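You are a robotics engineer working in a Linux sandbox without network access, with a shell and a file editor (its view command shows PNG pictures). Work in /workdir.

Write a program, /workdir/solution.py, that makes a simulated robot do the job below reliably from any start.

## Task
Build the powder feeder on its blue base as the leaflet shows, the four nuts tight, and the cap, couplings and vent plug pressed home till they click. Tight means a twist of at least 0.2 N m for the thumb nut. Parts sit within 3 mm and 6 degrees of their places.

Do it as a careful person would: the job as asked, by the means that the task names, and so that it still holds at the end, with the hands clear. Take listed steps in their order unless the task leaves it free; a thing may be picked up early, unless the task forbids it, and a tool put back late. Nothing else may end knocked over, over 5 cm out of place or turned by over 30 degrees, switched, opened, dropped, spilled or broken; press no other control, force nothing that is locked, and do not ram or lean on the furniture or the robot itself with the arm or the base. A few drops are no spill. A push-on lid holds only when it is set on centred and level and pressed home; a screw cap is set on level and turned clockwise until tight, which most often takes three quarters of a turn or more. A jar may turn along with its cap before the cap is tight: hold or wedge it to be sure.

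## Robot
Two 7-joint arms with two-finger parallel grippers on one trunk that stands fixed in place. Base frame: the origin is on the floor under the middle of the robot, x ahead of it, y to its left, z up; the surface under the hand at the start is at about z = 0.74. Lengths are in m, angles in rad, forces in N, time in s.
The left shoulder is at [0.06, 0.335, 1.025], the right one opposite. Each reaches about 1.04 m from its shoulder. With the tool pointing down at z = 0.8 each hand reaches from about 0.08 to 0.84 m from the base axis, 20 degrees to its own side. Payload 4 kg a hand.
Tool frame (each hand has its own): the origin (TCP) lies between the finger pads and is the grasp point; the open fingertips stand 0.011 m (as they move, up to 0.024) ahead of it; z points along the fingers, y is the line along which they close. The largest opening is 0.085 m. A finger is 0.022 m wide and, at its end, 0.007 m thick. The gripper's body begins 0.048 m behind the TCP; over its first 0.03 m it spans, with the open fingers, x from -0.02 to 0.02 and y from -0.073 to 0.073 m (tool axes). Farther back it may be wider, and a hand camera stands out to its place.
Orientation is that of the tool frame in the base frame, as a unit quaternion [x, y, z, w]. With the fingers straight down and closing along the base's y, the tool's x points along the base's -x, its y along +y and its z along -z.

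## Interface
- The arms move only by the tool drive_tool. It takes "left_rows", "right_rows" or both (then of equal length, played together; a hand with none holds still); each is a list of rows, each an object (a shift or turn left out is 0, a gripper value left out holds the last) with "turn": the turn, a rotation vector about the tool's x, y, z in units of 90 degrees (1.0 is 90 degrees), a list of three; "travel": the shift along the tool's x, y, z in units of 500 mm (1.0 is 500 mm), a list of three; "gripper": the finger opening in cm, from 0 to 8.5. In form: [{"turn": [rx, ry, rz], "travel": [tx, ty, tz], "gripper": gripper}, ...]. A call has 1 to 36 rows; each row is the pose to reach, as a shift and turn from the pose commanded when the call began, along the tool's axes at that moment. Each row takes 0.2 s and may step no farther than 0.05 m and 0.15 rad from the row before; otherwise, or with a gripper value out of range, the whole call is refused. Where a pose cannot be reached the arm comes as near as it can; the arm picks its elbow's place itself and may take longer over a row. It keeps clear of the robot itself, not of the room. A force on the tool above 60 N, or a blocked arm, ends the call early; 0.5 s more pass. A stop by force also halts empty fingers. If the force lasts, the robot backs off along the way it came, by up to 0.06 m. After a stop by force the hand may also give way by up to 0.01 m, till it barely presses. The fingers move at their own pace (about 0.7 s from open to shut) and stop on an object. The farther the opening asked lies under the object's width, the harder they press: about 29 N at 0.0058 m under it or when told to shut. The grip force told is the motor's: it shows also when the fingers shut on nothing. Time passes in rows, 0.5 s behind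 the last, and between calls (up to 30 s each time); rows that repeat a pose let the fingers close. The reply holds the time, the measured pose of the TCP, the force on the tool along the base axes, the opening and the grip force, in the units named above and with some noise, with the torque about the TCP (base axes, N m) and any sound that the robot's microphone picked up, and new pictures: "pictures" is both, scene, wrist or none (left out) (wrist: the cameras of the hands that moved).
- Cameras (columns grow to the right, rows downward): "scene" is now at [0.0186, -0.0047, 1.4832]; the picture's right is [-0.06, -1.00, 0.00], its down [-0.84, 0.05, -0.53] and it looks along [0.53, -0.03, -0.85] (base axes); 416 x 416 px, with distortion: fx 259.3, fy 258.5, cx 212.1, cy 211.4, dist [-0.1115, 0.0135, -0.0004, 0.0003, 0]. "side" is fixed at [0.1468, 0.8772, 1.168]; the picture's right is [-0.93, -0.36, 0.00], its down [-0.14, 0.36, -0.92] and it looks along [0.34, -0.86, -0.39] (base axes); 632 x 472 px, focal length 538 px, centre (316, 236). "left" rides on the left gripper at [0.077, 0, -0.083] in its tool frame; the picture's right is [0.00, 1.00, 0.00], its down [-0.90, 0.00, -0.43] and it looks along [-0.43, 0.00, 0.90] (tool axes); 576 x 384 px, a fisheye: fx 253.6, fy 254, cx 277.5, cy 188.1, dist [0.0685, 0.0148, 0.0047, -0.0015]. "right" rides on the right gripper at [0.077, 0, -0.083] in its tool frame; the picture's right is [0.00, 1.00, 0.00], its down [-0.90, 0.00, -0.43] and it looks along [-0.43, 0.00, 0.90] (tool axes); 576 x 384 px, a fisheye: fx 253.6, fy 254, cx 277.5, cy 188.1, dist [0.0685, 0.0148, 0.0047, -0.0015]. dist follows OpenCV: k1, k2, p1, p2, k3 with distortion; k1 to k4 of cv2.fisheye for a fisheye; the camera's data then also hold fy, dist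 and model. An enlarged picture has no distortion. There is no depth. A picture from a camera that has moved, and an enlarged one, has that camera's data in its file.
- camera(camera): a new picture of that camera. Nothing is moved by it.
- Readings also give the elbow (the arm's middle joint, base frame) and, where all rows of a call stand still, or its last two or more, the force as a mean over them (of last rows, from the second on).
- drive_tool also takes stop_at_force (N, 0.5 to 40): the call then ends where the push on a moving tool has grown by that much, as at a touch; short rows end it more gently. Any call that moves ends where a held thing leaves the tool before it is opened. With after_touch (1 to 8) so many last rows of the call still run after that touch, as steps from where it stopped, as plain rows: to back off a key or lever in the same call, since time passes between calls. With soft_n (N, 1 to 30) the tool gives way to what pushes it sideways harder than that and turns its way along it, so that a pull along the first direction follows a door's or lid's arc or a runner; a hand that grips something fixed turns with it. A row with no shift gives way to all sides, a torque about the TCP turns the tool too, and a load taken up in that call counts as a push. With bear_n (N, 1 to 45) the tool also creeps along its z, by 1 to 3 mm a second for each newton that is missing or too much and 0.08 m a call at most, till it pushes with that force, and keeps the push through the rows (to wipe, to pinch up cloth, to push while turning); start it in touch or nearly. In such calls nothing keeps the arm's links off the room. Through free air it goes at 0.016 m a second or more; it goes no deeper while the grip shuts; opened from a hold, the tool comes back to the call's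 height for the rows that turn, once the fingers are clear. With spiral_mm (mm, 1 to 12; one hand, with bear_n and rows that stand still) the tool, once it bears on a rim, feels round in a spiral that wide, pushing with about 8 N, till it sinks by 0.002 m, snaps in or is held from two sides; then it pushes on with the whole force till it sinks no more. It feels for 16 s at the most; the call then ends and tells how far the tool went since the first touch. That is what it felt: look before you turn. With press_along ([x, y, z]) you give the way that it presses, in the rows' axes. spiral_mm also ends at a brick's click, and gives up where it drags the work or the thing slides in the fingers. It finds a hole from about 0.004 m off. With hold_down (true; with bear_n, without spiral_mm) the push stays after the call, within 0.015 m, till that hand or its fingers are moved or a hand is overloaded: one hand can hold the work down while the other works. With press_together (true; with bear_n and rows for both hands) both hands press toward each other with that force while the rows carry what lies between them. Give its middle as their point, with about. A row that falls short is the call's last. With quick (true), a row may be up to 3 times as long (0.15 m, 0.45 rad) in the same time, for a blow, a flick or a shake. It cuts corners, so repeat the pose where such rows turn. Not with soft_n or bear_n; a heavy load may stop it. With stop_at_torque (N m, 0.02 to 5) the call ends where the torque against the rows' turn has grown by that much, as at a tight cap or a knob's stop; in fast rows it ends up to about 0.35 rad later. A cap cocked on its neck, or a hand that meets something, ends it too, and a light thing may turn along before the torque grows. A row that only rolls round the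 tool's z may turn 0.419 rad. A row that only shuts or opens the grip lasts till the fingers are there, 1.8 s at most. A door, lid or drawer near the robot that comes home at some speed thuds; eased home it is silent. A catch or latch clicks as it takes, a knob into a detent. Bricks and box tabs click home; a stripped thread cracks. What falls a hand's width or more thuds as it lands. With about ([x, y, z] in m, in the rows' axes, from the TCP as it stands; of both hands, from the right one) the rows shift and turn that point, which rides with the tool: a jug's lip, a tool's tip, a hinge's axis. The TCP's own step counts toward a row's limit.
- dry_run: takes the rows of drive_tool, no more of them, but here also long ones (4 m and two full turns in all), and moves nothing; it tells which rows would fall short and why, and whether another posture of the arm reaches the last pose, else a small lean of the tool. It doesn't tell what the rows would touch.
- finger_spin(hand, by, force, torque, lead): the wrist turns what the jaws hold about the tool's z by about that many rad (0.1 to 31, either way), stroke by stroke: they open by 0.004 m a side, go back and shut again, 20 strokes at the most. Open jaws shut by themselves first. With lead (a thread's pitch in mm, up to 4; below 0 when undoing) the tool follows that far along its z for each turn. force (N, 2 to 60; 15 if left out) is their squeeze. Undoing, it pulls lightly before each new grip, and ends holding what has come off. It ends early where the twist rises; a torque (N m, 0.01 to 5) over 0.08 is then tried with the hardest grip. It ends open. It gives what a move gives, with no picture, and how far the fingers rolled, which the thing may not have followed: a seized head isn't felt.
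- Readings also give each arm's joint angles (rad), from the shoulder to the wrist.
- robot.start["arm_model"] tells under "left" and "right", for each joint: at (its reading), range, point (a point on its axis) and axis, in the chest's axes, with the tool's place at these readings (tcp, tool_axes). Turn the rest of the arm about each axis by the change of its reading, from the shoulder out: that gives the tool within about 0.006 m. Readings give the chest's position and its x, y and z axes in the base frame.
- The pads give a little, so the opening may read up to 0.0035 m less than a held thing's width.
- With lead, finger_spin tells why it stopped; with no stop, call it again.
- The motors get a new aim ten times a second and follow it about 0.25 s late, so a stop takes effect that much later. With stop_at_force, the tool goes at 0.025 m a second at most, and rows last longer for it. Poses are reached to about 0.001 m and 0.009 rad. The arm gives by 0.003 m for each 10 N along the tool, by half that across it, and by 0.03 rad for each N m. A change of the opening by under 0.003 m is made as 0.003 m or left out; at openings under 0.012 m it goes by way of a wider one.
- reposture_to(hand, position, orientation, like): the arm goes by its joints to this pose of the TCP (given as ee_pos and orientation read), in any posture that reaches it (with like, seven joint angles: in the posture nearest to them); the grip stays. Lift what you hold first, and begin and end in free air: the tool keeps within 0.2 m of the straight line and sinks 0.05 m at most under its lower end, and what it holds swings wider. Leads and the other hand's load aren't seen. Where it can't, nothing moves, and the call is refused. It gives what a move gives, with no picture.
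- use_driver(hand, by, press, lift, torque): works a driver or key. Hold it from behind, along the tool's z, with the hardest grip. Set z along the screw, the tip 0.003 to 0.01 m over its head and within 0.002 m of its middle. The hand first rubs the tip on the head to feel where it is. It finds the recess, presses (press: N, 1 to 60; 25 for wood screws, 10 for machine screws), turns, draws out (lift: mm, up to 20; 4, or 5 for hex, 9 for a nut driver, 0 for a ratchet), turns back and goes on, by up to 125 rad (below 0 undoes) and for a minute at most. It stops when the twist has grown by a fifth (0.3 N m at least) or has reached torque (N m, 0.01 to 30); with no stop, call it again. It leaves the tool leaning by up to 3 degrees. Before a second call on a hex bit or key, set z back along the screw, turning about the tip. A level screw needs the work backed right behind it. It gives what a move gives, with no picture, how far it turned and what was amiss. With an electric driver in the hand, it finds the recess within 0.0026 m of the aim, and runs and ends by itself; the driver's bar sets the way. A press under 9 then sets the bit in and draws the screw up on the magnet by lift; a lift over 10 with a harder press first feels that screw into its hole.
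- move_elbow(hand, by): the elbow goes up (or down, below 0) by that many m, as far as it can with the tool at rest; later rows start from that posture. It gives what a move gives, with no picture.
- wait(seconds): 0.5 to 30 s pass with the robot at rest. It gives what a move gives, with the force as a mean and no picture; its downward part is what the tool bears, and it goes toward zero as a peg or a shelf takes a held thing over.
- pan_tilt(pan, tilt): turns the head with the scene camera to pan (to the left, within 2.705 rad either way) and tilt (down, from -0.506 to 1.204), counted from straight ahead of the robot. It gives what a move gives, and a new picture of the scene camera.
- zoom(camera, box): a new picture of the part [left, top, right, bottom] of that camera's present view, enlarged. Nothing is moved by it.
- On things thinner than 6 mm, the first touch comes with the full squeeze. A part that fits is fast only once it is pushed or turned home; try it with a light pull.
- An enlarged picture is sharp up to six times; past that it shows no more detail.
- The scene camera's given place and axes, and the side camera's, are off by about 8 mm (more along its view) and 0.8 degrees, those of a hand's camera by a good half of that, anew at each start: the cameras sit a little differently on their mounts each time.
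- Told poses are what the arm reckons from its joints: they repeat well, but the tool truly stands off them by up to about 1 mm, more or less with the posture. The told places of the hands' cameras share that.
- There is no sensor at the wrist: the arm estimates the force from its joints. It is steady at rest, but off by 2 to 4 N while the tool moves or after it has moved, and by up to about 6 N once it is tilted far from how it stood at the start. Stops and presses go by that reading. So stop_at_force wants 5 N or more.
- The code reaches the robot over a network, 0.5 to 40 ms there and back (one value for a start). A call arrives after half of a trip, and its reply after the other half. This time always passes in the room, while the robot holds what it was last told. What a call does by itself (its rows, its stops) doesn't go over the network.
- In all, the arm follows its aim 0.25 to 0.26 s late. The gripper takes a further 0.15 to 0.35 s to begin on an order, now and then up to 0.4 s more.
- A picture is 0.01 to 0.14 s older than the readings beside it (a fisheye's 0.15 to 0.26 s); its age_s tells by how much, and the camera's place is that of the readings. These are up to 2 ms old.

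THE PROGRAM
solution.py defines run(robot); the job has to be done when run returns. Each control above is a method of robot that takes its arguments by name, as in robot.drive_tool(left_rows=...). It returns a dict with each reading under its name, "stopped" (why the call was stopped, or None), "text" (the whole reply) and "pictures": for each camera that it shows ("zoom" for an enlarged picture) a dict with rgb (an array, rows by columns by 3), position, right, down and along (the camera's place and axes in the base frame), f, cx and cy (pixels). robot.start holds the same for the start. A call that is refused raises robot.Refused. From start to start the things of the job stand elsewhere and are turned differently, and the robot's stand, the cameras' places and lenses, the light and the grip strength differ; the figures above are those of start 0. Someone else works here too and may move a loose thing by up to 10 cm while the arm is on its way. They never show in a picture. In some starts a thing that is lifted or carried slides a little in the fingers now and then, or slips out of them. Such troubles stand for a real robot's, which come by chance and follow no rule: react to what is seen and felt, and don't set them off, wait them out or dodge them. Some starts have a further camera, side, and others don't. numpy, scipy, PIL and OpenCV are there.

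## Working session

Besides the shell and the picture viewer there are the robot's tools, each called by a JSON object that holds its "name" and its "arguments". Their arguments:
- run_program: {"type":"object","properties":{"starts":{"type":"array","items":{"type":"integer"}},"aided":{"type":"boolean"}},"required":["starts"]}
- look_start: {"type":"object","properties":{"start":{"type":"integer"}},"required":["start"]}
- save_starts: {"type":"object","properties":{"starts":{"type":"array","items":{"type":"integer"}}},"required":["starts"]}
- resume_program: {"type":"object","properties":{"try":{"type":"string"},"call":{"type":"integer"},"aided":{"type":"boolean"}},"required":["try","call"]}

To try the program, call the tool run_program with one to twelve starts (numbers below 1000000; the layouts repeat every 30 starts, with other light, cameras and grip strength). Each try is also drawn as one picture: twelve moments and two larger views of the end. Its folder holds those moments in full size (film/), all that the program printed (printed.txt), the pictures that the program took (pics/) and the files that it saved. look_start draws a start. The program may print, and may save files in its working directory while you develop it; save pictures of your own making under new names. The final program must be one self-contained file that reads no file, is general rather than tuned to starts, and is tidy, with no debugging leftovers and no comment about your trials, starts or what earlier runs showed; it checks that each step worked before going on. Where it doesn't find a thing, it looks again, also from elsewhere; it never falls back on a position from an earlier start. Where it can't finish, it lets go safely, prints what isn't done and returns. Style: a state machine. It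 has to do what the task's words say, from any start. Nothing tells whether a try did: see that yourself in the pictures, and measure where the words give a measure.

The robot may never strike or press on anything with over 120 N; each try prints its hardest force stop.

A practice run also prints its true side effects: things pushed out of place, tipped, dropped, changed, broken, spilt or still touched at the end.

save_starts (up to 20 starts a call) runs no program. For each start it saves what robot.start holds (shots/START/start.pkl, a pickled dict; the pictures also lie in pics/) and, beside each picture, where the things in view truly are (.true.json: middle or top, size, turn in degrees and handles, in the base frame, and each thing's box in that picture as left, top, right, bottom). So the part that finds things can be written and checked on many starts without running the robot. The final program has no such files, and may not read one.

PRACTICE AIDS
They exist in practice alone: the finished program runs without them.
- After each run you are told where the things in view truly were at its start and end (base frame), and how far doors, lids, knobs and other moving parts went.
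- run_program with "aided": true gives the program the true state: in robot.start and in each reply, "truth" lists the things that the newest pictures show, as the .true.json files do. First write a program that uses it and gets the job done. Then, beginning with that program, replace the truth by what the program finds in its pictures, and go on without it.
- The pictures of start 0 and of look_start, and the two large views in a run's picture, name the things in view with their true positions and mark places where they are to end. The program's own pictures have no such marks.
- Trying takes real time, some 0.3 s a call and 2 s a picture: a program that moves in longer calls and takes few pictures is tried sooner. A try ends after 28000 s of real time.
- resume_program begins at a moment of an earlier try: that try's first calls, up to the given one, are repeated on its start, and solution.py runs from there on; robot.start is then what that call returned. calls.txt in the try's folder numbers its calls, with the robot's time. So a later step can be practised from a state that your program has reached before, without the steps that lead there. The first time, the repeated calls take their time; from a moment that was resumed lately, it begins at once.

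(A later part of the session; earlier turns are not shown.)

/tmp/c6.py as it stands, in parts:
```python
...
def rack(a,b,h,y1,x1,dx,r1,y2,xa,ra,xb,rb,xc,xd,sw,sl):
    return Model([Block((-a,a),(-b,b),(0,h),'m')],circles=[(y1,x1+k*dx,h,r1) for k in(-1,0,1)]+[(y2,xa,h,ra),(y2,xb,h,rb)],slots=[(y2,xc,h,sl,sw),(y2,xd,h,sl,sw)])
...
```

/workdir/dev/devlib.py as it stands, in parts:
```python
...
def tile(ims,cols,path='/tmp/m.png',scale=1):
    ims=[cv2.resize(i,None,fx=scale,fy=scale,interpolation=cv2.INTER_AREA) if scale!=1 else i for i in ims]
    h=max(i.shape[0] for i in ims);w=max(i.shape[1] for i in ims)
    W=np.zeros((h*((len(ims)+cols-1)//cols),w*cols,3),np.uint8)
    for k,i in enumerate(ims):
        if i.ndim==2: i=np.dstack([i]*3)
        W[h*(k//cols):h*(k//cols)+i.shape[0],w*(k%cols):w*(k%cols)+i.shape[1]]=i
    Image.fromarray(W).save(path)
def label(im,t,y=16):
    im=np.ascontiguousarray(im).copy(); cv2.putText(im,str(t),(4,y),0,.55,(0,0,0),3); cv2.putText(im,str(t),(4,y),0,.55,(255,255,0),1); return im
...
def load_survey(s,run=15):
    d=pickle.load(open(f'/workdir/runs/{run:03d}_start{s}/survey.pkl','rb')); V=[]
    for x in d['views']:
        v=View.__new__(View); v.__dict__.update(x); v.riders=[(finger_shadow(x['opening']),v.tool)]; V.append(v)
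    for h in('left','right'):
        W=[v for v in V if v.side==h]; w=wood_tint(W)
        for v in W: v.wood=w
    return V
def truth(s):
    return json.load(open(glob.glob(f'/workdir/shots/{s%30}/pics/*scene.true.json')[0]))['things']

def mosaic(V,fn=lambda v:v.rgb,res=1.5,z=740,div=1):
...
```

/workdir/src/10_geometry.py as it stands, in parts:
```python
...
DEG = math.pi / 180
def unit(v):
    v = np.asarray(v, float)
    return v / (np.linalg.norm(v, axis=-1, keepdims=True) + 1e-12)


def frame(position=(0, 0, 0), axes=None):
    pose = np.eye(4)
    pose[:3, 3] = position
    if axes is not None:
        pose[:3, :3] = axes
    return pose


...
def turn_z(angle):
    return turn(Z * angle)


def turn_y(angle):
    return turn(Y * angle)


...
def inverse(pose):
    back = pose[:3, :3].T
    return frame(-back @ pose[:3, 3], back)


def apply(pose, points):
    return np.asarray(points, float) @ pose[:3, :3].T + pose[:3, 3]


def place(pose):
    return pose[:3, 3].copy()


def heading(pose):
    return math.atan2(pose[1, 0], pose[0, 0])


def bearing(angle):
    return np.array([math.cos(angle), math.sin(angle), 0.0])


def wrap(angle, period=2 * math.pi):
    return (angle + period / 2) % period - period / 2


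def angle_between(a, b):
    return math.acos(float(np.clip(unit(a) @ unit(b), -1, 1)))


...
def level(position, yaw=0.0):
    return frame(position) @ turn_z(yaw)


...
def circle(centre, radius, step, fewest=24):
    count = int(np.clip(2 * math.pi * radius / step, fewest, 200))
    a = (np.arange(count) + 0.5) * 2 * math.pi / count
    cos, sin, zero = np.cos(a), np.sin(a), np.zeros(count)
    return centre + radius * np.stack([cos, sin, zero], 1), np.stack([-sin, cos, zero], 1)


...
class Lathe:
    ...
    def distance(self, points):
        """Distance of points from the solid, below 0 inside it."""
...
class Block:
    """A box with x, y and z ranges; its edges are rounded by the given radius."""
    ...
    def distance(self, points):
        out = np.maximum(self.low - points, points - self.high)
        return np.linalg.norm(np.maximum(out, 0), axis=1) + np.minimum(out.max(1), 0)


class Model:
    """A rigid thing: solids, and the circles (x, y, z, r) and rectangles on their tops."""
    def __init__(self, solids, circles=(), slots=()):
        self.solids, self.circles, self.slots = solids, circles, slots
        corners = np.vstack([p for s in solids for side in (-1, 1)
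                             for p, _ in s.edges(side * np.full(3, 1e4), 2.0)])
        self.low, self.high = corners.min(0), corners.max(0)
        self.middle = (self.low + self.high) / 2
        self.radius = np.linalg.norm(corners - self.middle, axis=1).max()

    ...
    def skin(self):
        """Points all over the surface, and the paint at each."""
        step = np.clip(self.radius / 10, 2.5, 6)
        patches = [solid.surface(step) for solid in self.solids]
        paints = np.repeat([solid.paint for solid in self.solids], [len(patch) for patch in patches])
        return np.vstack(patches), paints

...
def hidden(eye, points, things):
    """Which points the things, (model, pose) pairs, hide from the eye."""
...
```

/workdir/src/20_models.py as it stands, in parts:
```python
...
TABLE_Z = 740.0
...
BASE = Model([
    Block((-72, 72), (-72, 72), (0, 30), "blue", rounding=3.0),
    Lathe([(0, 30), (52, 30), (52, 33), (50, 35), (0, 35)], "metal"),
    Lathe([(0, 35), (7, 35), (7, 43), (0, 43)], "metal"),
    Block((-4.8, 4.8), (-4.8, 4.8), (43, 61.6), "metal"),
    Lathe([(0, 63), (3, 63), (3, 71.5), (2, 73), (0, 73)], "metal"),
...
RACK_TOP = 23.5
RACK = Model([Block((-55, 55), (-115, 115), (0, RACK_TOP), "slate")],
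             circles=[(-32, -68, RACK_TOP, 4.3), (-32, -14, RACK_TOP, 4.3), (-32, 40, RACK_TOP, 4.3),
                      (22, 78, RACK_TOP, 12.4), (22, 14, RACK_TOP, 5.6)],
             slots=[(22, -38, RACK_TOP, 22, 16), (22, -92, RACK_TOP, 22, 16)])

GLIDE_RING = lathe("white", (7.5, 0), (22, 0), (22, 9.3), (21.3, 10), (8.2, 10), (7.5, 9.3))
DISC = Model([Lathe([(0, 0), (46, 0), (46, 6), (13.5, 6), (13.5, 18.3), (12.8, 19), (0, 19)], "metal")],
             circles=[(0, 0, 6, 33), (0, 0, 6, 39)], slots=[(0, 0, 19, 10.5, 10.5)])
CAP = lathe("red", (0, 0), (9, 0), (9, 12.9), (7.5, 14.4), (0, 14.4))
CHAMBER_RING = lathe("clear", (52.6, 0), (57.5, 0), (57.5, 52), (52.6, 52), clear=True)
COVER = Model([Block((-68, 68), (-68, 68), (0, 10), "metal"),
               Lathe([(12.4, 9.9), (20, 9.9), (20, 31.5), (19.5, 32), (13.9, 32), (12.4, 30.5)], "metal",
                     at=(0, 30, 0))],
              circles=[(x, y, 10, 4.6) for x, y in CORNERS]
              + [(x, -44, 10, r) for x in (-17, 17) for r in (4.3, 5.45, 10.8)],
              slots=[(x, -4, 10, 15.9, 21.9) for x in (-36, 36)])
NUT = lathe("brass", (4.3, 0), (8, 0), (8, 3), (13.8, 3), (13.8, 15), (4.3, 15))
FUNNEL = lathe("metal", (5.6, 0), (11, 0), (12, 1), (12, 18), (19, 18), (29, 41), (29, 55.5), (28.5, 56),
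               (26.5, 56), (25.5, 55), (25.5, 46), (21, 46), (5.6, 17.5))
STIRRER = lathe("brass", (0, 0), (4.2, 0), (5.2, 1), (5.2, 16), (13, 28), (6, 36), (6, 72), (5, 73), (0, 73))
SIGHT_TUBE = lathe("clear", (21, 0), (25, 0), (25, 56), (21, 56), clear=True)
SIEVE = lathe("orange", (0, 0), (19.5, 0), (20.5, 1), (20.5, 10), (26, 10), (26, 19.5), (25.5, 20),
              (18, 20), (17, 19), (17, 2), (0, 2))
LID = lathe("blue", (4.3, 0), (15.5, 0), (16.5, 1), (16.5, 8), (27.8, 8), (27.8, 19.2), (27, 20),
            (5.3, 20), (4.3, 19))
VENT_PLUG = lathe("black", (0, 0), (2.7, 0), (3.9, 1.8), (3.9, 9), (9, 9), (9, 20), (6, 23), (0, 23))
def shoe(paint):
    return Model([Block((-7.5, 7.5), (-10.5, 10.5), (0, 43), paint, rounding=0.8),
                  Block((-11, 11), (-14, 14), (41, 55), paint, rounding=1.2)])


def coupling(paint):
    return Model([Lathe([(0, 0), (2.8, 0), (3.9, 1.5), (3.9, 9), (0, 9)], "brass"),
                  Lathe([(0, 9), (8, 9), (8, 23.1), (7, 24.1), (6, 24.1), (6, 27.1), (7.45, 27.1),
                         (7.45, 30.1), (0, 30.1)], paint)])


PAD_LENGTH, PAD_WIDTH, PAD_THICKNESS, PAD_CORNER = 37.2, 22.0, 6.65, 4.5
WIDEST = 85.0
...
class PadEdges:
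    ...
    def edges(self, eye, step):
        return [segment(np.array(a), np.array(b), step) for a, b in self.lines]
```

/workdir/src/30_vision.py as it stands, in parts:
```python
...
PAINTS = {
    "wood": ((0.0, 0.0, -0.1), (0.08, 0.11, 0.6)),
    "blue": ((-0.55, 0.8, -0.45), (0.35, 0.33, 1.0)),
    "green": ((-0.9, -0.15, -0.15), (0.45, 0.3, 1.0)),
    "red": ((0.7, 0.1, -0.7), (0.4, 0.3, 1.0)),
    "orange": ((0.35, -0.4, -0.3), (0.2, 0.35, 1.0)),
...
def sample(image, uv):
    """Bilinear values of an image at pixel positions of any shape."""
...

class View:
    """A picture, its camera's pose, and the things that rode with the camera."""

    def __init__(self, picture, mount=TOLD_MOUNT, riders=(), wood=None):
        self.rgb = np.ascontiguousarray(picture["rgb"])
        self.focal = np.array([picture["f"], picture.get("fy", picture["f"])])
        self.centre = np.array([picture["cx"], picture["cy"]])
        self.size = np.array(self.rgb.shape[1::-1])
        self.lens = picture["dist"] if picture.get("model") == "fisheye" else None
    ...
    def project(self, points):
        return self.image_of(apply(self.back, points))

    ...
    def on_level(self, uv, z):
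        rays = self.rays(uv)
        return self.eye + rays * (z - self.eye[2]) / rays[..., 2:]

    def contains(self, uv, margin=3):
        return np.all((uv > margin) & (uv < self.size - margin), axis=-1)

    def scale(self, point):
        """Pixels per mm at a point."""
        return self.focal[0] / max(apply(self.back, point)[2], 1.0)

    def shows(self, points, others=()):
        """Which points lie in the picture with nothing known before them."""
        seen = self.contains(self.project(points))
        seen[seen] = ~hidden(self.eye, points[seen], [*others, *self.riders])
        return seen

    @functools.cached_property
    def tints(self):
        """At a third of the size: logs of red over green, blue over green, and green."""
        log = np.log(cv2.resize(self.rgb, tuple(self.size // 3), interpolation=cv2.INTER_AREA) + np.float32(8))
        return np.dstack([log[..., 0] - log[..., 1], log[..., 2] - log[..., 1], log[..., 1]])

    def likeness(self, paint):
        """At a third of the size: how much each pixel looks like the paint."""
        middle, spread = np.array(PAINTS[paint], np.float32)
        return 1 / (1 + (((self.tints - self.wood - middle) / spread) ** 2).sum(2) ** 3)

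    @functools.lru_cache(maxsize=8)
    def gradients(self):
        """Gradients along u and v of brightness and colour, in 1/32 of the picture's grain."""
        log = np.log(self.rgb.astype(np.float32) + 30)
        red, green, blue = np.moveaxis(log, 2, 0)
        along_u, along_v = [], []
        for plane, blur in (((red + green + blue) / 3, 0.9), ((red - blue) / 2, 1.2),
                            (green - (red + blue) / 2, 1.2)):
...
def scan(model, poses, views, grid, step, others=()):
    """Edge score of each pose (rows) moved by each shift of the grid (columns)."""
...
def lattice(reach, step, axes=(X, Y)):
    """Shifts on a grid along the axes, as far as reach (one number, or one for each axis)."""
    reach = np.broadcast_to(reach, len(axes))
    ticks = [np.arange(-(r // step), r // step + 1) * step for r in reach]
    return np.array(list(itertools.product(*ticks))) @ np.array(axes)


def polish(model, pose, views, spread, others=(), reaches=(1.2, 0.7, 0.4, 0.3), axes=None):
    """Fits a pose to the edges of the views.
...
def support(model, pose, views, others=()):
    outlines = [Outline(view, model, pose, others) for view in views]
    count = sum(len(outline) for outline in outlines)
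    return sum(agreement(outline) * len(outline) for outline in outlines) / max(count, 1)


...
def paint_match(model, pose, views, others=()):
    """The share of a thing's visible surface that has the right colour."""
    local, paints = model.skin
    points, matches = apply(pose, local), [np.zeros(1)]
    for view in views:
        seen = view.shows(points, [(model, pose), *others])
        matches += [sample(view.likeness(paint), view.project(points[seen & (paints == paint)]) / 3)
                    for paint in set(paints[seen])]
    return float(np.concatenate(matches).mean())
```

```bash
cd /workdir && python - <<'EOF'
p='src/20_models.py'; t=open(p).read()
t=t.replace('PAD_CORNER = 37.2,','PAD_CORNER = 37.0,')
t=t.replace('''GLIDE_RING = ''','''LEAFLET_WIDTH, LEAFLET_LEAN = 415.0, 35 * DEG
LEAFLET = Model([Block((0, 120), (-LEAFLET_WIDTH / 2, LEAFLET_WIDTH / 2), (0, 297), "white")])

GLIDE_RING = ''',1)
open(p,'w').write(t)
p='src/30_vision.py'; t=open(p).read()
t=t.replace('''    @functools.cached_property
    def tints(self):
        """At a third of the size: logs of red over green, blue over green, and green."""
        log = np.log(cv2.resize(self.rgb, tuple(self.size // 3), interpolation=cv2.INTER_AREA) + np.float32(8))
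        return np.dstack([log[..., 0] - log[..., 1], log[..., 2] - log[..., 1], log[..., 1]])

    def likeness(self, paint):
        """At a third of the size: how much each pixel looks like the paint."""
        middle, spread = np.array(PAINTS[paint], np.float32)
        return 1 / (1 + (((self.tints - self.wood - middle) / spread) ** 2).sum(2) ** 3)
''','''    @functools.cached_property
    def tints(self):
        """At a third of the size: logs of red over green, blue over green, and green."""
        log = np.log(cv2.resize(self.rgb, tuple(self.size // 3), interpolation=cv2.INTER_AREA) + np.float32(8))
        return np.dstack([log[..., 0] - log[..., 1], log[..., 2] - log[..., 1], log[..., 1]])

    def tint_at(self, points):
        """The tints that the picture has at these points, against that of the table."""
        return sample(self.tints, np.clip(self.project(points), 2, self.size - 2) / 3) - self.wood
''')
t=t.replace('''class View:''','''def likeness(tints, paint):
    """How much tints look like a paint, from 0 to 1."""
    middle, spread = np.array(PAINTS[paint], np.float32)
    return 1 / (1 + (((tints - middle) / spread) ** 2).sum(-1) ** 3)


class View:''',1)
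t=t.replace('''        matches += [sample(view.likeness(paint), view.project(points[seen & (paints == paint)]) / 3)
                    for paint in set(paints[seen])]''','''        matches += [likeness(view.tint_at(points[seen & (paints == paint)]), paint) for paint in set(paints[seen])]''')
open(p,'w').write(t)
EOF
cat > src/25_parts.py <<'EOF'


# ---------------------------------------------------------------------------
# How the parts rest and how they are held
# ---------------------------------------------------------------------------


@dataclass(frozen=True)
class Grip:
    """A line along which the fingers may close on a part.

    It runs along the part's y axis, turned by spin, through the point (0, offset, height).
    The fingertips stay above floor.
    """

    width: float
    height: float
    floor: float
    offset: float = 0.0
    spin: float = 0.0


@dataclass(frozen=True, eq=False)
class Kind:
    """A kind of thing. It fits its place in so many turns about its axis; 0 stands for any."""

    name: str
    model: Model
    paint: str
    turns: int = 0
    grips: tuple = ()
    leans: tuple = ()
    sockets: tuple = ()

    @functools.cached_property
    def rests(self):
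        """Its poses on a level surface through the origin: upright, then at each lean in degrees."""
        found = []
        for lean in (0, *self.leans):
            for spin in {grip.spin for grip in self.grips} if lean % 180 else (0,):
                pose = turn_y(lean * DEG) @ turn_z(-spin)
                found.append(frame(-apply(pose, self.model.middle) * [1, 1, 0]
                                   - Z * apply(pose, self.model.corners)[:, 2].min()) @ pose)
        return found


def rack_socket(x, y, depth, yaw=0.0):
    return level((x, y, RACK_TOP - depth), yaw)


STEM_SOCKETS = tuple(rack_socket(-32, y, 9) for y in (-68, -14, 40))
SHOE_GRIPS = (Grip(28, 48.5, 43), Grip(22, 48.5, 43, spin=90 * DEG))

KINDS = {kind.name: kind for kind in [
    Kind("rack", RACK, "slate", 1),
    Kind("base", BASE, "blue", 1),
    Kind("cover", COVER, "metal", 1, (Grip(40, 22, 12, offset=30),)),
    Kind("disc", DISC, "metal", 4, (Grip(27, 13, 7.5),)),
    Kind("chamber ring", CHAMBER_RING, "clear", 0, (Grip(5.4, 40, 28, offset=55.25),)),
    Kind("lid", LID, "blue", 0, (Grip(56, 14.5, 9.5),), (90, 180)),
    Kind("sieve", SIEVE, "orange", 0, (Grip(52, 15.5, 11),), (90, 180)),
    Kind("funnel", FUNNEL, "metal", 0, (Grip(58, 49, 42),), (67, 180), (rack_socket(22, 78, 18),)),
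    Kind("glide ring", GLIDE_RING, "white", 0, (Grip(44, 5.5, 1.5),), (90,)),
    Kind("sight tube", SIGHT_TUBE, "clear", 0, (Grip(50, 45, 35),), (90,)),
    Kind("white shoe", shoe("white"), "white", 2, SHOE_GRIPS, (85, 180)),
    Kind("black shoe", shoe("black"), "black", 2, SHOE_GRIPS, (85, 180)),
    Kind("stirrer", STIRRER, "brass", 0, (Grip(12, 66, 60),), (74, 99), (rack_socket(22, 14, 16),)),
    Kind("green coupling", coupling("green"), "green", 0, (Grip(16, 19, 12),), (90, 180), STEM_SOCKETS),
    Kind("yellow coupling", coupling("yellow"), "yellow", 0, (Grip(16, 19, 12),), (90, 180), STEM_SOCKETS),
    Kind("nut", NUT, "brass", 0, (Grip(27.6, 8.5, 3),), (90, 180)),
    Kind("cap", CAP, "red", 0, (Grip(18, 7.5, 2),), (90, 180)),
    Kind("vent plug", VENT_PLUG, "black", 0, (Grip(18, 15.5, 11),), (90, 180), STEM_SOCKETS)]}
EOF
python - <<'EOF'
p='/workdir/src/10_geometry.py'; t=open(p).read()
t=t.replace('''        corners = np.vstack([p for s in solids for side in (-1, 1)
                             for p, _ in s.edges(side * np.full(3, 1e4), 2.0)])
        self.low, self.high = corners.min(0), corners.max(0)
        self.middle = (self.low + self.high) / 2
        self.radius = np.linalg.norm(corners - self.middle, axis=1).max()''','''        self.corners = np.vstack([p for s in solids for side in (-1, 1)
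                                  for p, _ in s.edges(side * np.full(3, 1e4), 2.0)])
        self.low, self.high = self.corners.min(0), self.corners.max(0)
        self.middle = (self.low + self.high) / 2
        self.radius = np.linalg.norm(self.corners - self.middle, axis=1).max()''')
open(p,'w').write(t)
EOF
cat > src/35_search.py <<'EOF'


# ---------------------------------------------------------------------------
# Finding things on the table
# ---------------------------------------------------------------------------

CELL = 3.0
GROUND = np.stack(np.meshgrid(np.arange(90, 1200, CELL), np.arange(-870, 960, CELL), TABLE_Z,
                              indexing="ij"), -1)[:, :, 0].astype(np.float32)


def peaks(values, gap, least):
    """Indices of the local maxima of a map, gap cells apart at least."""
    size = 2 * int(gap) + 1
    tops = (values >= cv2.dilate(values, np.ones((size, size), np.uint8))) & (values > least)
    return [tuple(index) for index in np.argwhere(tops)]


class Station:
    """The views from one place, laid out on the table's plane."""

    def __init__(self, views):
        self.views, self.eye = views, views[0].eye
        self.tints = np.zeros(GROUND.shape, np.float32)
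        self.seen = np.zeros(GROUND.shape[:2], bool)
        for view in views:
            seen = view.shows(GROUND.reshape(-1, 3)).reshape(self.seen.shape)
            self.tints[seen] = view.tint_at(GROUND[seen])
            self.seen |= seen
        self.unexplained = self.seen.copy()

    def explain(self, thing):
        self.unexplained[self.unexplained] = ~hidden(self.eye, GROUND[self.unexplained], [thing])

    def paint_map(self, paint):
        found = np.zeros(self.seen.shape, np.float32)
        found[self.unexplained] = likeness(self.tints[self.unexplained], paint)
        return found

    def above(self, ground, height):
        """The table point under that point of the sight line to ground which is at this height."""
        return ground + (self.eye - ground) * [1, 1, 0] * height / (self.eye[2] - TABLE_Z)

    def views_of(self, point, radius):
        return [view for view in self.views if view.contains(view.project(point), -radius * view.scale(point))]


def table_extent(stations):
    """The table top's least and greatest x and y."""
    wood = np.max([station.paint_map("wood") for station in stations], axis=0) > 0.5
    labels, _ = ndimage.label(ndimage.binary_opening(wood, iterations=2))
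    wood = labels == np.bincount(labels[labels > 0]).argmax()
    rows, columns = (np.flatnonzero(count > 0.2 * count.max()) for count in (wood.sum(1), wood.sum(0)))
    return GROUND[rows[0], columns[0], :2], GROUND[rows[-1], columns[-1], :2]


def find_leaflet(stations):
    """The leaflet's pose, from the straight line on which its white meets the table."""
    seen = np.maximum(np.sum([station.seen for station in stations], axis=0), 1)
    wood = (np.sum([station.paint_map("wood") for station in stations], axis=0) / seen).astype(np.float32)
    other = (np.any([station.seen for station in stations], axis=0) - wood).astype(np.float32)
    offsets = np.stack(np.meshgrid(*[np.arange(-255, 256, CELL)] * 2, 0, indexing="ij"), -1)[:, :, 0]
    best, found = 0.0, None
    for yaw in np.arange(-20, 20.1, 1.5) * DEG:
        behind, aside = offsets @ bearing(yaw), np.abs(offsets @ bearing(yaw + 90 * DEG)) - LEAFLET_WIDTH / 2
        sheet = (aside < 0) & (behind > 0) & (behind < 15)
        front = (aside < 0) & (behind <= 0) & (behind > -15)
        ends = (aside > 5) & (aside < 35) & (behind > 0) & (behind < 15)
        score = (cv2.filter2D(other, -1, sheet / sheet.sum()) * cv2.filter2D(wood, -1, front / front.sum())
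                 * (0.2 + cv2.filter2D(wood, -1, ends / ends.sum())))
        if score.max() > max(best, 0.35):
            best, found = score.max(), level(GROUND[np.unravel_index(score.argmax(), score.shape)], yaw)
    return None if found is None else found @ turn_y(LEAFLET_LEAN)


@dataclass
class Find:
    score: float
    pose: np.ndarray


class Search:
    """Finds things in the views of some stations, leaving out what is already known."""

    def __init__(self, stations, known, extent):
        self.stations, self.known, self.extent = stations, [], extent
        on_table = np.all((GROUND[..., :2] > extent[0]) & (GROUND[..., :2] < extent[1]), axis=2)
        for station in stations:
            station.unexplained = station.seen & on_table
        for thing in known:
            self.explain(thing)

    def explain(self, thing):
        self.known.append(thing)
        for station in self.stations:
            station.explain(thing)

    def clues(self, kind, station):
        """Strength and place, on the table's plane, of what might be such a thing."""
        radius = kind.model.radius
        blobs = cv2.GaussianBlur(station.paint_map(kind.paint), (0, 0), 0.4 * radius / CELL)
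        found = [(blobs[index], GROUND[index]) for index in peaks(blobs, 0.5 * radius / CELL, 0.12)]
        if kind.paint == "clear":
            found += [clue for view in station.views for clue in self.rim_clues(kind, station, view)]
        return found

    def rim_clues(self, kind, station, view):
        """Clues from edges alone, for an upright thing that has hardly any colour."""
        middle = view.on_level(view.size / 2, TABLE_Z)
        grid = lattice(0.6 * view.size[0] / view.scale(middle), CELL)
        scores = scan(kind.model, [level(middle)], [view], grid, CELL)[0].astype(np.float32)
        side = math.isqrt(len(grid))
        scores, grid = scores.reshape(side, side), grid.reshape(side, side, 3)
        sink = kind.model.middle[2] / (1 - kind.model.middle[2] / (station.eye[2] - TABLE_Z))
        return [(3 * scores[index], station.above(middle + grid[index], -sink))
                for index in peaks(scores, 0.5 * kind.model.radius / CELL, 0.15)]

    def judge(self, kind, pose, views):
        """How well the views bear out a thing at this pose, from 0 to 1."""
        points = apply(pose, kind.model.skin[0])
        shown = np.any([view.shows(points, self.known) for view in views], axis=0).mean()
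        if shown < 0.3 or any(overlap((kind.model, pose), thing) for thing in self.known):
            return 0.0
        colour = paint_match(kind.model, pose, views, self.known)
        return support(kind.model, pose, views, self.known) * min(1, 0.3 + 1.2 * colour) * min(1, 0.4 + shown)

    def best_of(self, kind, poses, views, reach, keep=1):
        model = kind.model
        step = np.clip(model.radius / 14, 1.2, 6)
        grid = lattice(reach, step)
        scores = scan(model, poses, views, grid, step, self.known)
        finds = []
        for k in np.argsort(-scores.max(1))[:keep]:
            pose = polish(model, frame(grid[scores[k].argmax()]) @ poses[k], views, (step, step, 0, 0, 0, 0.1),
                          self.known, reaches=(1.5 * step, 0.8 * step, 1.0, 0.5))
            finds.append(Find(self.judge(kind, pose, views), pose))
        return finds

    def follow(self, kind, station, ground):
        """Tries all the ways in which the thing may rest at a clue."""
        finds = []
        for rest in kind.rests:
            spot = station.above(ground, apply(rest, kind.model.middle)[2])
            views = station.views_of(spot, 0.7 * kind.model.radius)
            standing = abs(rest[2, 2]) > 0.99
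            span = 360 if not standing else 360 // kind.turns if kind.turns else 1
            yaws = np.arange(0, span, 6 if kind.model.radius > 80 else 12) * DEG
            finds += self.best_of(kind, [level(spot, yaw) @ rest for yaw in yaws], views,
                                  0.45 * kind.model.radius + 3, keep=min(len(yaws), 6 if kind.turns == 1 else 2))
        return finds

    def find(self, kind, places=(), tries=6, sure=0.75):
        """The likeliest pose of a thing: at one of the places or anywhere on the table."""
        finds = [Find(0.0, None)]
        for pose in places:
            for station in self.stations:
                if views := station.views_of(place(pose), 0):
                    finds += self.best_of(kind, [pose], views, 3)
        clues = [(strength * unit(station.eye - ground)[2], station, ground)
                 for station in self.stations for strength, ground in self.clues(kind, station)]
        for _, station, ground in sorted(clues, key=lambda clue: -clue[0])[:tries]:
            if max(find.score for find in finds) > sure:
                break
            finds += self.follow(kind, station, ground)
        return max(finds, key=lambda find: find.score)


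def overlap(a, b):
    """Whether two things, (model, pose) pairs, would lie well inside each other."""
    (small, small_pose), (large, large_pose) = sorted((a, b), key=lambda thing: thing[0].radius)
    relative = inverse(large_pose) @ small_pose
    if np.linalg.norm(apply(relative, small.middle) - large.middle) > small.radius + large.radius:
        return False
    return np.mean(large.distance(apply(relative, small.skin[0])) < -1.5) > 0.3
EOF
cat >> dev/devlib.py <<'EOF'
TNAME={'feeder drive base':'base','glide ring':'glide ring','metering disc':'disc','chamber ring':'chamber ring','chamber cover':'cover','white spreader shoe':'white shoe','black suction shoe':'black shoe','hopper funnel':'funnel','stirrer cone':'stirrer','sight tube':'sight tube','powder sieve':'sieve','hopper lid':'lid','red hub cap':'cap','thumb nut':'nut'}
def stations_of(V):
    S=[]
    for v in V:
        if S and np.linalg.norm(S[-1][0].eye-v.eye)<5: S[-1].append(v)
        else: S.append([v])
    return [Station(x) for x in S]
EOF
cat > /tmp/t9.py <<'EOF'
exec(open('/workdir/dev/devlib.py').read())
ims=[]
for s in map(int,sys.argv[1:]):
    V=load_survey(s); t0=time.time(); S=stations_of(V); ext=table_extent(S); lf=find_leaflet(S)
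    print('==',s,ext,None if lf is None else (place(lf),round(heading(lf)/DEG,1)),'%.1fs'%(time.time()-t0))
    se=Search(S,[(LEAFLET,lf)] if lf is not None else [],ext); T=truth(s); rack=None
    for k in KINDS.values():
        for i in range(4 if k.name=='nut' else 1):
            t0=time.time(); f=se.find(k,[rack@p for p in k.sockets] if rack is not None else [])
            if f.pose is None: print(k.name,'NONE'); continue
            if k.name=='rack': rack=f.pose
            c=apply(f.pose,k.model.middle); tt=[t for t in T if TNAME[t['name']]==k.name]
            e=min([(np.linalg.norm(1000*np.array(t['centre'][:2])-c[:2]),wrap(heading(f.pose)-t['yaw']*DEG,2*math.pi/max(k.turns,1))/DEG if k.turns else 0) for t in tt],default=(-1,0))
            print(f'{k.name:16s} {f.score:.2f} {c} lean {angle_between(f.pose[:3,2],Z)/DEG:.0f} yaw {heading(f.pose)/DEG:.0f} err {e[0]:.1f} {e[1]:.0f} {time.time()-t0:.1f}s')
            if f.score>.3: se.explain((k.model,f.pose))
    im=mosaic(V).astype(np.uint8).copy()
    for m,p in se.known:
        for q in apply(p,m.corners[::3]):
            cv2.circle(im,(int((750-q[1])/1.5),int((1050-q[0])/1.5)),0,(255,0,255))
    ims.append(im)
tile(ims,2)
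EOF
python /tmp/t9.py 2 21
```

```text
== 2 (array([ 303., -549.], dtype=float32), array([999., 741.], dtype=float32)) (array([744., 402., 740.]), 5.5) 1.2s
rack             0.86 [ 604.77 -162.67  751.75] lean 0 yaw 0 err -1.0 0 1.0s
base             0.83 [535.43  82.27 793.06] lean 0 yaw -90 err 0.5 0 1.6s
cover            0.85 [434.26 268.27 756.  ] lean 0 yaw 96 err 1.3 -0 1.2s
disc             0.94 [642.97 544.65 749.5 ] lean 0 yaw 47 err 1.2 6 0.2s
chamber ring     0.80 [612.23 282.9  766.  ] lean 0 yaw 0 err 1.2 0 5.1s
lid              0.77 [401.44 -96.85 750.  ] lean 0 yaw -0 err 1.0 0 0.8s
sieve            0.76 [ 369.38 -203.01  750.  ] lean 0 yaw 0 err 0.6 0 0.7s
funnel           0.73 [831.2  -49.92 768.  ] lean 0 yaw 0 err 0.9 0 2.0s
glide ring       0.69 [494.02 400.18 745.  ] lean 0 yaw -0 err 1.0 0 1.3s
sight tube       0.82 [420.32 557.28 768.  ] lean 0 yaw -0 err 0.8 0 5.2s
white shoe       0.83 [ 728.77 -248.22  767.21] lean 0 yaw 136 err 0.3 1 0.7s
black shoe       0.75 [496.61 -79.93 767.21] lean 0 yaw 139 err 1.0 -2 0.3s
stirrer          0.84 [ 484.13 -192.75  776.5 ] lean 0 yaw 0 err 0.8 0 2.3s
green coupling   0.71 [ 342.79 -274.64  747.97] lean 90 yaw -109 err -1.0 0 0.7s
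yellow coupling  0.70 [ 678.08 -256.44  747.97] lean 90 yaw 9 err -1.0 0 1.6s
nut              0.80 [ 498.33 -361.2   747.5 ] lean 0 yaw -0 err 0.7 0 0.1s
nut              0.80 [405.24  -4.21 747.5 ] lean 0 yaw -0 err 87.6 0 0.2s
nut              0.87 [420.87 129.14 747.5 ] lean 0 yaw 0 err 0.9 0 0.5s
nut              0.76 [377.87  77.93 747.5 ] lean 0 yaw 0 err 1.1 0 0.2s
cap              0.78 [670.01 110.69 747.2 ] lean 0 yaw -0 err 1.1 0 0.1s
vent plug        0.83 [709.77  55.48 748.94] lean 90 yaw 72 err -1.0 0 0.5s
== 21 (array([ 402., -648.], dtype=float32), array([1002.,  648.], dtype=float32)) (array([870., 192., 740.]), -3.5) 1.1s
rack             0.86 [ 705.92 -261.76  751.75] lean 0 yaw 0 err -1.0 0 1.4s
base             0.74 [635.38  -8.72 793.06] lean 0 yaw -92 err 1.3 -0 6.3s
cover            0.72 [510.46 183.51 756.  ] lean 0 yaw -76 err 2.5 0 4.9s
disc             0.86 [495.18 346.04 749.5 ] lean 0 yaw 10 err 2.2 3 0.1s
chamber ring     0.73 [752.26 179.82 766.  ] lean 0 yaw 0 err 2.3 0 5.4s
lid              0.60 [ 620.17 -485.12  750.  ] lean 0 yaw -0 err 1.2 0 1.6s
sieve            0.43 [ 928.35 -361.63  750.  ] lean 180 yaw 180 err 7.5 0 0.6s
funnel           0.54 [ 700.13 -422.9   761.61] lean 67 yaw -87 err 0.9 0 3.6s
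glide ring       0.70 [728.07 446.21 745.  ] lean 0 yaw 0 err 2.1 0 1.5s
sight tube       0.82 [697.42 303.43 768.  ] lean 0 yaw 0 err 1.5 0 6.4s
white shoe       0.90 [ 601.27 -168.21  767.21] lean 0 yaw 10 err 0.3 0 0.6s
black shoe       0.76 [765.56 -24.46 767.21] lean 0 yaw 14 err 0.8 2 0.8s
stirrer          0.86 [ 589.45 -317.07  776.5 ] lean 0 yaw 0 err 0.5 0 1.7s
green coupling   0.77 [480.38  -1.56 747.97] lean 90 yaw 164 err -1.0 0 0.3s
yellow coupling  0.73 [ 514.41 -278.97  747.97] lean 90 yaw 169 err -1.0 0 1.0s
nut              0.83 [463.91 -46.46 747.5 ] lean 0 yaw 0 err 150.8 0 0.1s
nut              0.79 [ 511.29 -190.21  747.5 ] lean 0 yaw -0 err 1.3 0 0.1s
nut              0.83 [ 450.07 -261.62  747.5 ] lean 0 yaw 0 err 1.2 0 0.1s
nut              0.52 [ 528.4  -339.23  747.5 ] lean 0 yaw -0 err 0.5 0 0.8s
cap              0.92 [ 505.88 -124.06  747.2 ] lean 180 yaw 180 err 0.9 0 0.1s
vent plug        0.81 [ 448.11 -127.8   748.94] lean 90 yaw 92 err -1.0 0 0.3s
```

```bash
cd /workdir && sed -i 's/^CAP = .*/CAP = lathe("red", (3, 0), (9, 0), (9, 12.9), (7.5, 14.4), (0, 14.4), (0, 10), (3, 10))/' src/20_models.py && (python /tmp/t9.py 1 3 4 5 6 > /tmp/a.txt; cp /tmp/m.png /tmp/ma.png) & (cd /workdir; sleep 8; python /tmp/t9.py 7 8 9 12 25 > /tmp/b.txt); wait; cat /tmp/a.txt /tmp/b.txt | awk '/==/{print;next} {s=substr($0,18,4)+0; if (s<0.62 || /NONE/ || (/lean [1-9]/ && !/coupling|vent/) || (/coupling|vent/ && !/lean 90/)) print; else {n=split($0,a," "); if (a[n-2]>3 && !/nut/) print}}'
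```

```text
== 1 (array([ 351., -648.], dtype=float32), array([1002.,  648.], dtype=float32)) (array([804., 333., 740.]), -6.5) 1.1s
base             0.71 [577.48  35.89 793.06] lean 0 yaw 180 err 25.0 -90 5.6s
== 3 (array([ 351., -696.], dtype=float32), array([999., 597.], dtype=float32)) (array([780., 240., 740.]), -2.0) 1.3s
base             0.70 [558.84 -52.47 793.06] lean 0 yaw 179 err 25.4 -91 5.8s
nut              0.51 [ 393.47 -278.15  747.5 ] lean 0 yaw 0 err 144.2 0 1.1s
vent plug        0.26 [ 581.01 -152.12  751.5 ] lean 0 yaw 0 err -1.0 0 1.2s
== 4 (array([ 351., -495.], dtype=float32), array([1002.,  744.], dtype=float32)) (array([801., 357., 740.]), -0.5) 3.2s
disc             0.86 [467.46 558.55 749.5 ] lean 0 yaw 71 err 3.5 7 0.2s
lid              0.57 [ 484.23 -175.91  750.  ] lean 0 yaw -0 err 1.8 0 0.4s
white shoe       0.56 [537.19 -78.57 767.21] lean 0 yaw 109 err 2.6 -0 2.9s
black shoe       0.71 [577.66 -44.58 752.6 ] lean 85 yaw 9 err 1.5 -1 2.2s
stirrer          0.45 [434.95  91.87 776.5 ] lean 0 yaw -0 err 50.9 0 2.2s
== 5 (array([ 402., -498.], dtype=float32), array([1002.,  738.], dtype=float32)) (array([816., 435., 740.]), 7.0) 4.9s
lid              0.60 [ 625.36 -284.39  750.  ] lean 0 yaw 0 err 0.5 0 0.8s
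sight tube       0.06 [ 784.85 -115.19  764.98] lean 90 yaw -95 err 744.7 0 7.5s
nut              0.07 [ 749.98 -483.16  753.78] lean 90 yaw -177 err 438.8 0 1.1s
nut              0.07 [ 749.98 -483.16  753.78] lean 90 yaw -177 err 438.8 0 1.1s
== 6 (array([ 351., -696.], dtype=float32), array([1002.,  600.], dtype=float32)) (array([804., 240., 740.]), 8.5) 4.1s
lid              0.59 [ 643.   -537.05  750.  ] lean 0 yaw 0 err 1.0 0 0.2s
sight tube       0.17 [417.65 106.84 764.98] lean 90 yaw -168 err 336.6 0 7.4s
== 7 (array([ 255., -648.], dtype=float32), array([948., 648.], dtype=float32)) (array([687., 315., 740.]), -2.0) 2.6s
sight tube       0.10 [ 679.88 -399.11  768.  ] lean 0 yaw 0 err 789.3 0 7.0s
== 8 (array([ 351., -696.], dtype=float32), array([1002.,  597.], dtype=float32)) (array([828., 216., 740.]), 2.5) 2.8s
sight tube       0.16 [228.59 103.91 764.98] lean 90 yaw -79 err 467.3 0 7.7s
yellow coupling  0.55 [ 535.62 -315.12  747.97] lean 90 yaw -106 err -1.0 0 1.5s
== 9 (array([ 201., -546.], dtype=float32), array([900., 747.], dtype=float32)) (array([648., 354., 740.]), -9.5) 1.3s
nut              0.13 [ 469.23 -527.4   753.78] lean 90 yaw -180 err 231.3 0 1.5s
== 12 (array([ 204., -498.], dtype=float32), array([900., 747.], dtype=float32)) (array([ 450., -195.,  740.]), -0.5) 1.1s
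rack             0.21 [737.5  552.41 751.75] lean 0 yaw 101 err -1.0 0 1.7s
disc             0.28 [717.48 446.98 749.5 ] lean 0 yaw 24 err 438.9 9 1.0s
funnel           0.38 [692.79 365.78 761.61] lean 67 yaw -121 err 432.8 0 2.8s
glide ring       0.77 [716.51 495.79 761.99] lean 90 yaw -83 err 297.5 0 1.2s
white shoe       0.53 [681.77 437.71 752.6 ] lean 85 yaw 175 err 351.7 -78 5.1s
nut              0.43 [710.66 431.21 753.78] lean 90 yaw 11 err 293.4 0 1.6s
nut              0.35 [717.2  645.77 753.78] lean 90 yaw -4 err 489.8 0 1.8s
== 25 (array([ 303., -498.], dtype=float32), array([999., 744.], dtype=float32)) (array([723., 414., 740.]), -0.5) 1.2s
lid              0.58 [463.81 -91.72 750.  ] lean 0 yaw 0 err 1.1 0 0.4s
sieve            0.61 [410.5  199.23 750.  ] lean 0 yaw 0 err 1.3 0 1.4s
funnel           0.44 [670.34  62.48 761.61] lean 67 yaw -95 err 26.6 0 2.0s
stirrer          0.33 [ 515.31 -183.63  754.8 ] lean 74 yaw -48 err 136.0 0 2.7s
green coupling   0.56 [439.47 132.77 747.97] lean 90 yaw 143 err -1.0 0 0.4s
```

```bash
cd /workdir && cat > /tmp/t10.py <<'EOF'
exec(open('/workdir/dev/devlib.py').read())
ims=[]
for s,name in ((1,'base'),(3,'base'),(4,'stirrer'),(5,'sight tube'),(6,'sight tube'),(7,'sight tube'),(8,'sight tube'),(25,'funnel'),(25,'stirrer'),(9,'nut')):
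    V=load_survey(s); t=[t for t in truth(s) if TNAME[t['name']]==name]
    t=t[0] if name!='nut' else min(t,key=lambda t:-t['centre'][0])
    c=1000*np.array(t['centre']); k=KINDS[name]
    W=sorted([v for v in V if v.contains(v.project(c))],key=lambda v:np.linalg.norm(v.project(c)-288))[:2]
    for v in W:
        u=v.project(c); h=int(k.model.radius*1.5*v.scale(c))
        im=cv2.getRectSubPix(v.rgb,(2*h,2*h),tuple(map(float,u))); ims.append(label(cv2.resize(im,(300,300)),f'{s} {name} {c[0]:.0f},{c[1]:.0f}'))
tile(ims,6)
EOF
python /tmp/t10.py
```

```text
(no output)
```

View /tmp/m.png

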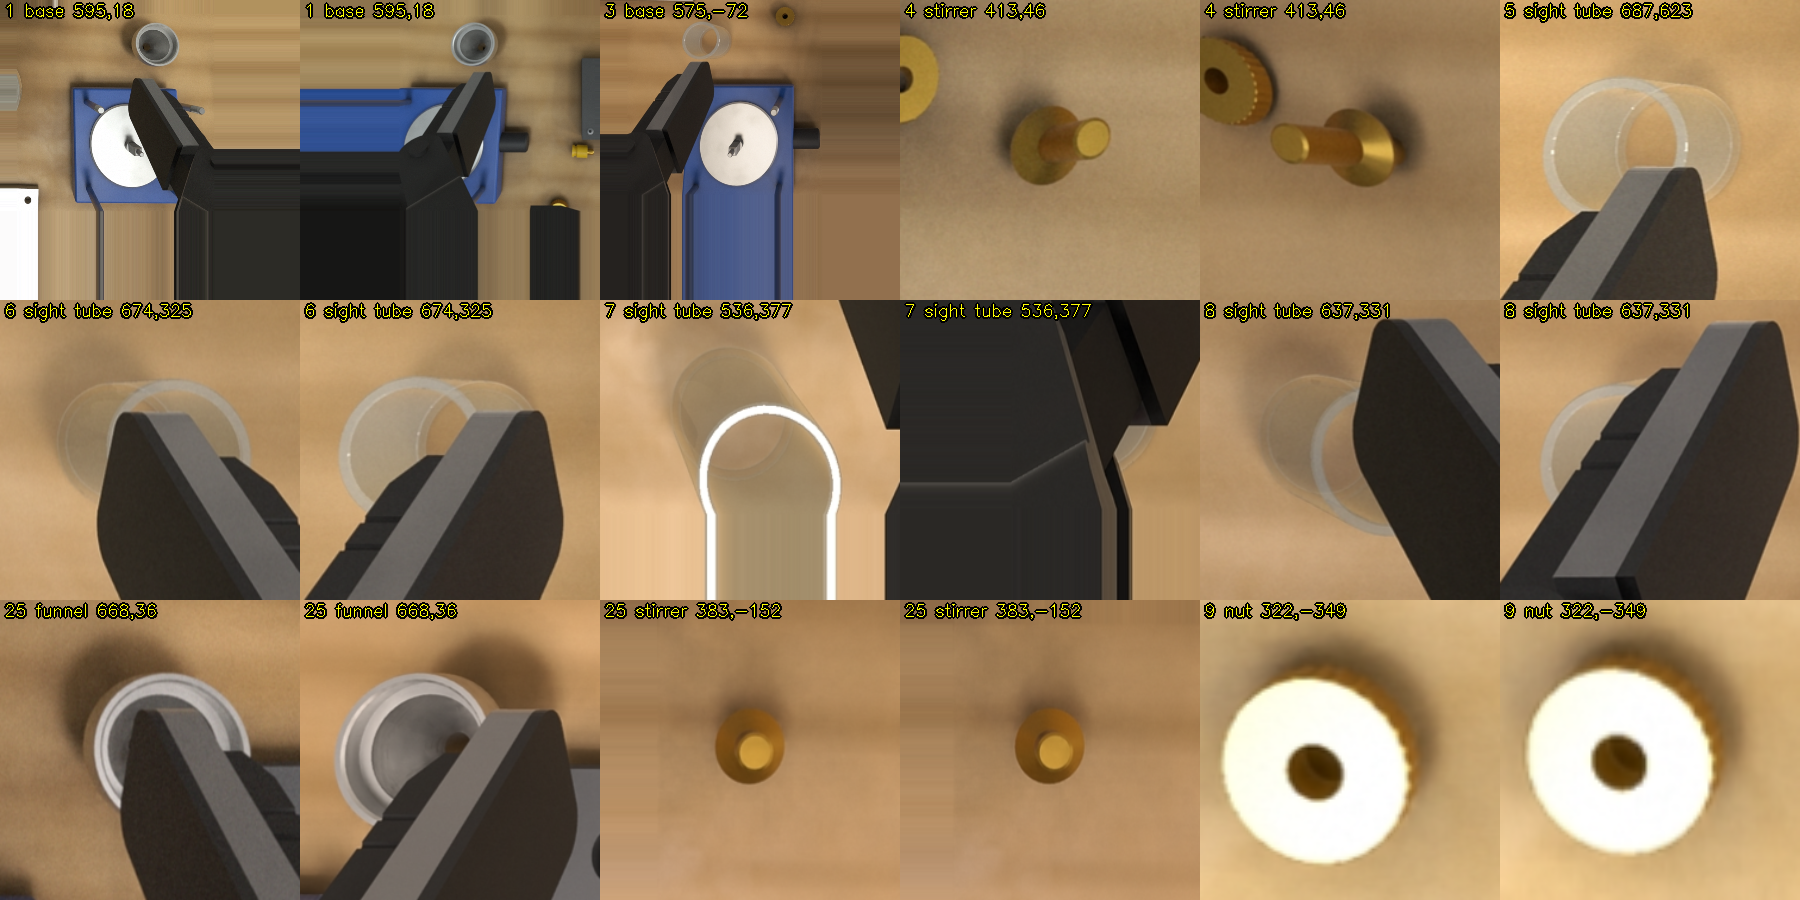

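```bash
cd /workdir
cat dev/exp1_run.py | head -60; grep -n "finge" runs/01[0-4]*/log.txt | cut -c1-420 | head; ls runs/005_start0 runs/008_start0 | head -80
```

```text
def run(robot):
    robot = Spy(robot)
    L, R = Arm(robot, 'left'), Arm(robot, 'right')
    M = pickle.load(open('/workdir/runs/010_start0/mounts.pkl', 'rb')); L.mount, R.mount = M['left'], M['right']
    for a in (L, R):
        a.rest(); a.camera_offset = place(View(robot.camera(camera=a.side)['pictures'][a.side]).tool) - place(a.pose)
    base = level((399.6,-99.8,740.5), 3.9*DEG)
    others = [(COVER, base @ shift(z=82)), (CHAMBER_RING, base @ shift(z=30))]
    run_down(R, apply(base, (-54,-54,92)), 6.8, 0.4, 0.1)
    R.move(raised(R.pose, 50))
    held = pick(R, 'nut', NUT2, level((307,-241,740)), 27, 3.5, 0)
    seat = seat_with_yaw(base, shift(54,54,92), held, 0)
    base, held, g = align(R, 'nut', NUT2, held, BASE, base, seat, 15, others, 900, radius=50)
    R.drive(between(R.pose, raised(g, 5.5), 2)); log('on', place(R.pose)-place(g))
    run_down(R, apply(base, (54,54,92)), 7, -1.5, 0.1)
    tighten(R, 0.3)
    log('END')
runs/013_start0/log.txt:67:64 248s   finge r n0 {'hand': 'right', 'by': 20, 'force': 15, 'torque': 0.3, 'lead': 1.25} [ 349.2 -157.7  860.9] F [-0.2  0.4 -0.4] w40.8 g0 j [ 2.15  1.04 -3.06] fingers rolled: 16.057 | strokes: 6
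runs/013_start0/log.txt:68:64 248s z [-0.24 -0.33  1.77] None ['stopped', 'text', 'time', 'chest position', 'chest axes', 'head pan, tilt', 'fingers rolled', 'strokes', 'pictures']
runs/013_start0/log.txt:69:67 310s   finge r n0 {'hand': 'right', 'by': 20, 'force': 15, 'torque': 0.3, 'lead': 1.25} [ 349.3 -157.9  857.6] F [ 0.2  1.  -0.6] w40.8 g0 j [ 2.17  1.   -3.06] fingers rolled: 12.566 | strokes: 5
runs/013_start0/log.txt:70:67 310s z [-0.14 -0.53 -1.53] None ['stopped', 'text', 'time', 'chest position', 'chest axes', 'head pan, tilt', 'fingers rolled', 'strokes', 'pictures']
runs/013_start0/log.txt:71:70 390s   finge r n0 {'hand': 'right', 'by': 20, 'force': 15, 'torque': 0.3, 'lead': 1.25} [ 349.  -157.4  855.5] F [-1.1  0.4  0.4] w40.4 g0 j [ 2.16  0.67 -0.94] fingers rolled: 9.547 | strokes: 8 | stopped: it turns too hard, or the strokes slip, at about 0.24 N m
runs/013_start0/log.txt:72:70 390s z [-0.44 -0.03 -3.63] it turns too hard, or the strokes slip, at about 0.24 N m ['stopped', 'text', 'time', 'chest position', 'chest axes', 'head pan, tilt', 'fingers rolled', 'strokes', 'pictures']
runs/013_start0/log.txt:73:73 408s   finge r n0 {'hand': 'right', 'by': 20, 'force': 15, 'torque': 0.3, 'lead': 1.25} [ 349.  -157.4  855.3] F [-0.5 -0.2  0.3] w40.8 g0 j [ 2.17  0.68 -1.38] fingers rolled: 1.204 | strokes: 2 | stopped: the twist at the wrist rose to the torque asked for
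runs/013_start0/log.txt:74:73 408s z [-0.44 -0.03 -3.83] the twist at the wrist rose to the torque asked for ['stopped', 'text', 'time', 'chest position', 'chest axes', 'head pan, tilt', 'fingers rolled', 'strokes', 'pictures']
runs/005_start0:
calls.txt
film
film.png
pics
printed.txt
solution.py
survey.pkl
z_black_suction_shoe_0.png
z_black_suction_shoe_1.png
z_chamber_cover_0.png
z_chamber_cover_1.png
z_chamber_ring_0.png
z_chamber_ring_1.png
z_feeder_drive_base_0.png
z_feeder_drive_base_1.png
z_glide_ring_0.png
z_glide_ring_1.png
z_green_0.png
z_green_1.png
z_hopper_funnel_0.png
z_hopper_funnel_1.png
z_hopper_lid_0.png
z_hopper_lid_1.png
z_metering_disc_0.png
z_metering_disc_1.png
z_powder_sieve_0.png
z_powder_sieve_1.png
z_rack_0.png
z_rack_1.png
z_red_hub_cap_0.png
z_red_hub_cap_1.png
z_sight_tube_0.png
z_sight_tube_1.png
z_stirrer_cone_0.png
z_stirrer_cone_1.png
z_thumb_nut_0.png
z_thumb_nut_1.png
z_vent_0.png
z_vent_1.png
z_white_spreader_shoe_0.png
z_white_spreader_shoe_1.png
z_yellow_0.png
z_yellow_1.png

runs/008_start0:
calls.txt
film
film.png
low.pkl
pics
printed.txt
solution.py
```

```bash
cd /workdir && python - <<'EOF'
exec(open('/workdir/dev/devlib.py').read())
ims=[np.array(Image.open(f'runs/005_start0/z_{n}.png').convert('RGB')) for n in ('white_spreader_shoe_0','white_spreader_shoe_1','black_suction_shoe_0','black_suction_shoe_1','thumb_nut_1','stirrer_cone_1')]
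V=load_survey(4)
c=np.array([577.66,-44.58,752.6])
for v in sorted([v for v in V if v.shows(c[None])[0]],key=lambda v:np.linalg.norm(v.project(c)-288))[:2]:
    ims.append(cv2.resize(cv2.getRectSubPix(v.rgb,(190,190),tuple(map(float,v.project(c)))),(576,576),interpolation=cv2.INTER_CUBIC))
ims=[(255*(i/255)**.7).astype(np.uint8) for i in ims]
tile(ims,4,scale=.65)
EOF
sed -n 60,66p runs/013_start0/log.txt | cut -c1-250; ls runs/004_start0 runs/003_start0 | head -30
```

```text
58 176s nut recv both [399.6  -99.82 740.26] z-axis[0. 0.] yaw 4.0 0.906190146534353 0.529675338319651
59 177s   drive r n1  [ 349.7 -158.6  880. ] F [-0.3  0.2  1.7] w26.4 g29 j [ 2.08  0.79 -0.91] 
59 177s    gap 21 err [ 0.26 -1.23 -0.13] [ 3.86  1.75 -3.21]
60 178s   drive r n1  [ 350.1 -156.1  876. ] F [-1.7 -0.7  1.3] w26.4 g28 j [ 2.08  0.78 -0.93] 
60 178s    gap 16.5 err [0.66 1.27 0.37] [-4.09  1.78  6.83]
61 180s   drive r n18 {'stop_at_force': 5} [ 349.2 -157.2  866.5] F [1.1 0.1 2.7] w26.4 g29 j [ 2.09  0.75 -0.95] stopped in row 10 (right hand): the force on the tool changed by as much as was asked; the commanded pose now lies on the row's line, as
61 180s sink False err [-0.24  0.17  7.37] dF [2.8 0.8 1.4]
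runs/003_start0:
calls.txt
film
film.png
pics
printed.txt
solution.py

runs/004_start0:
calls.txt
film
film.png
pics
printed.txt
solution.py
```

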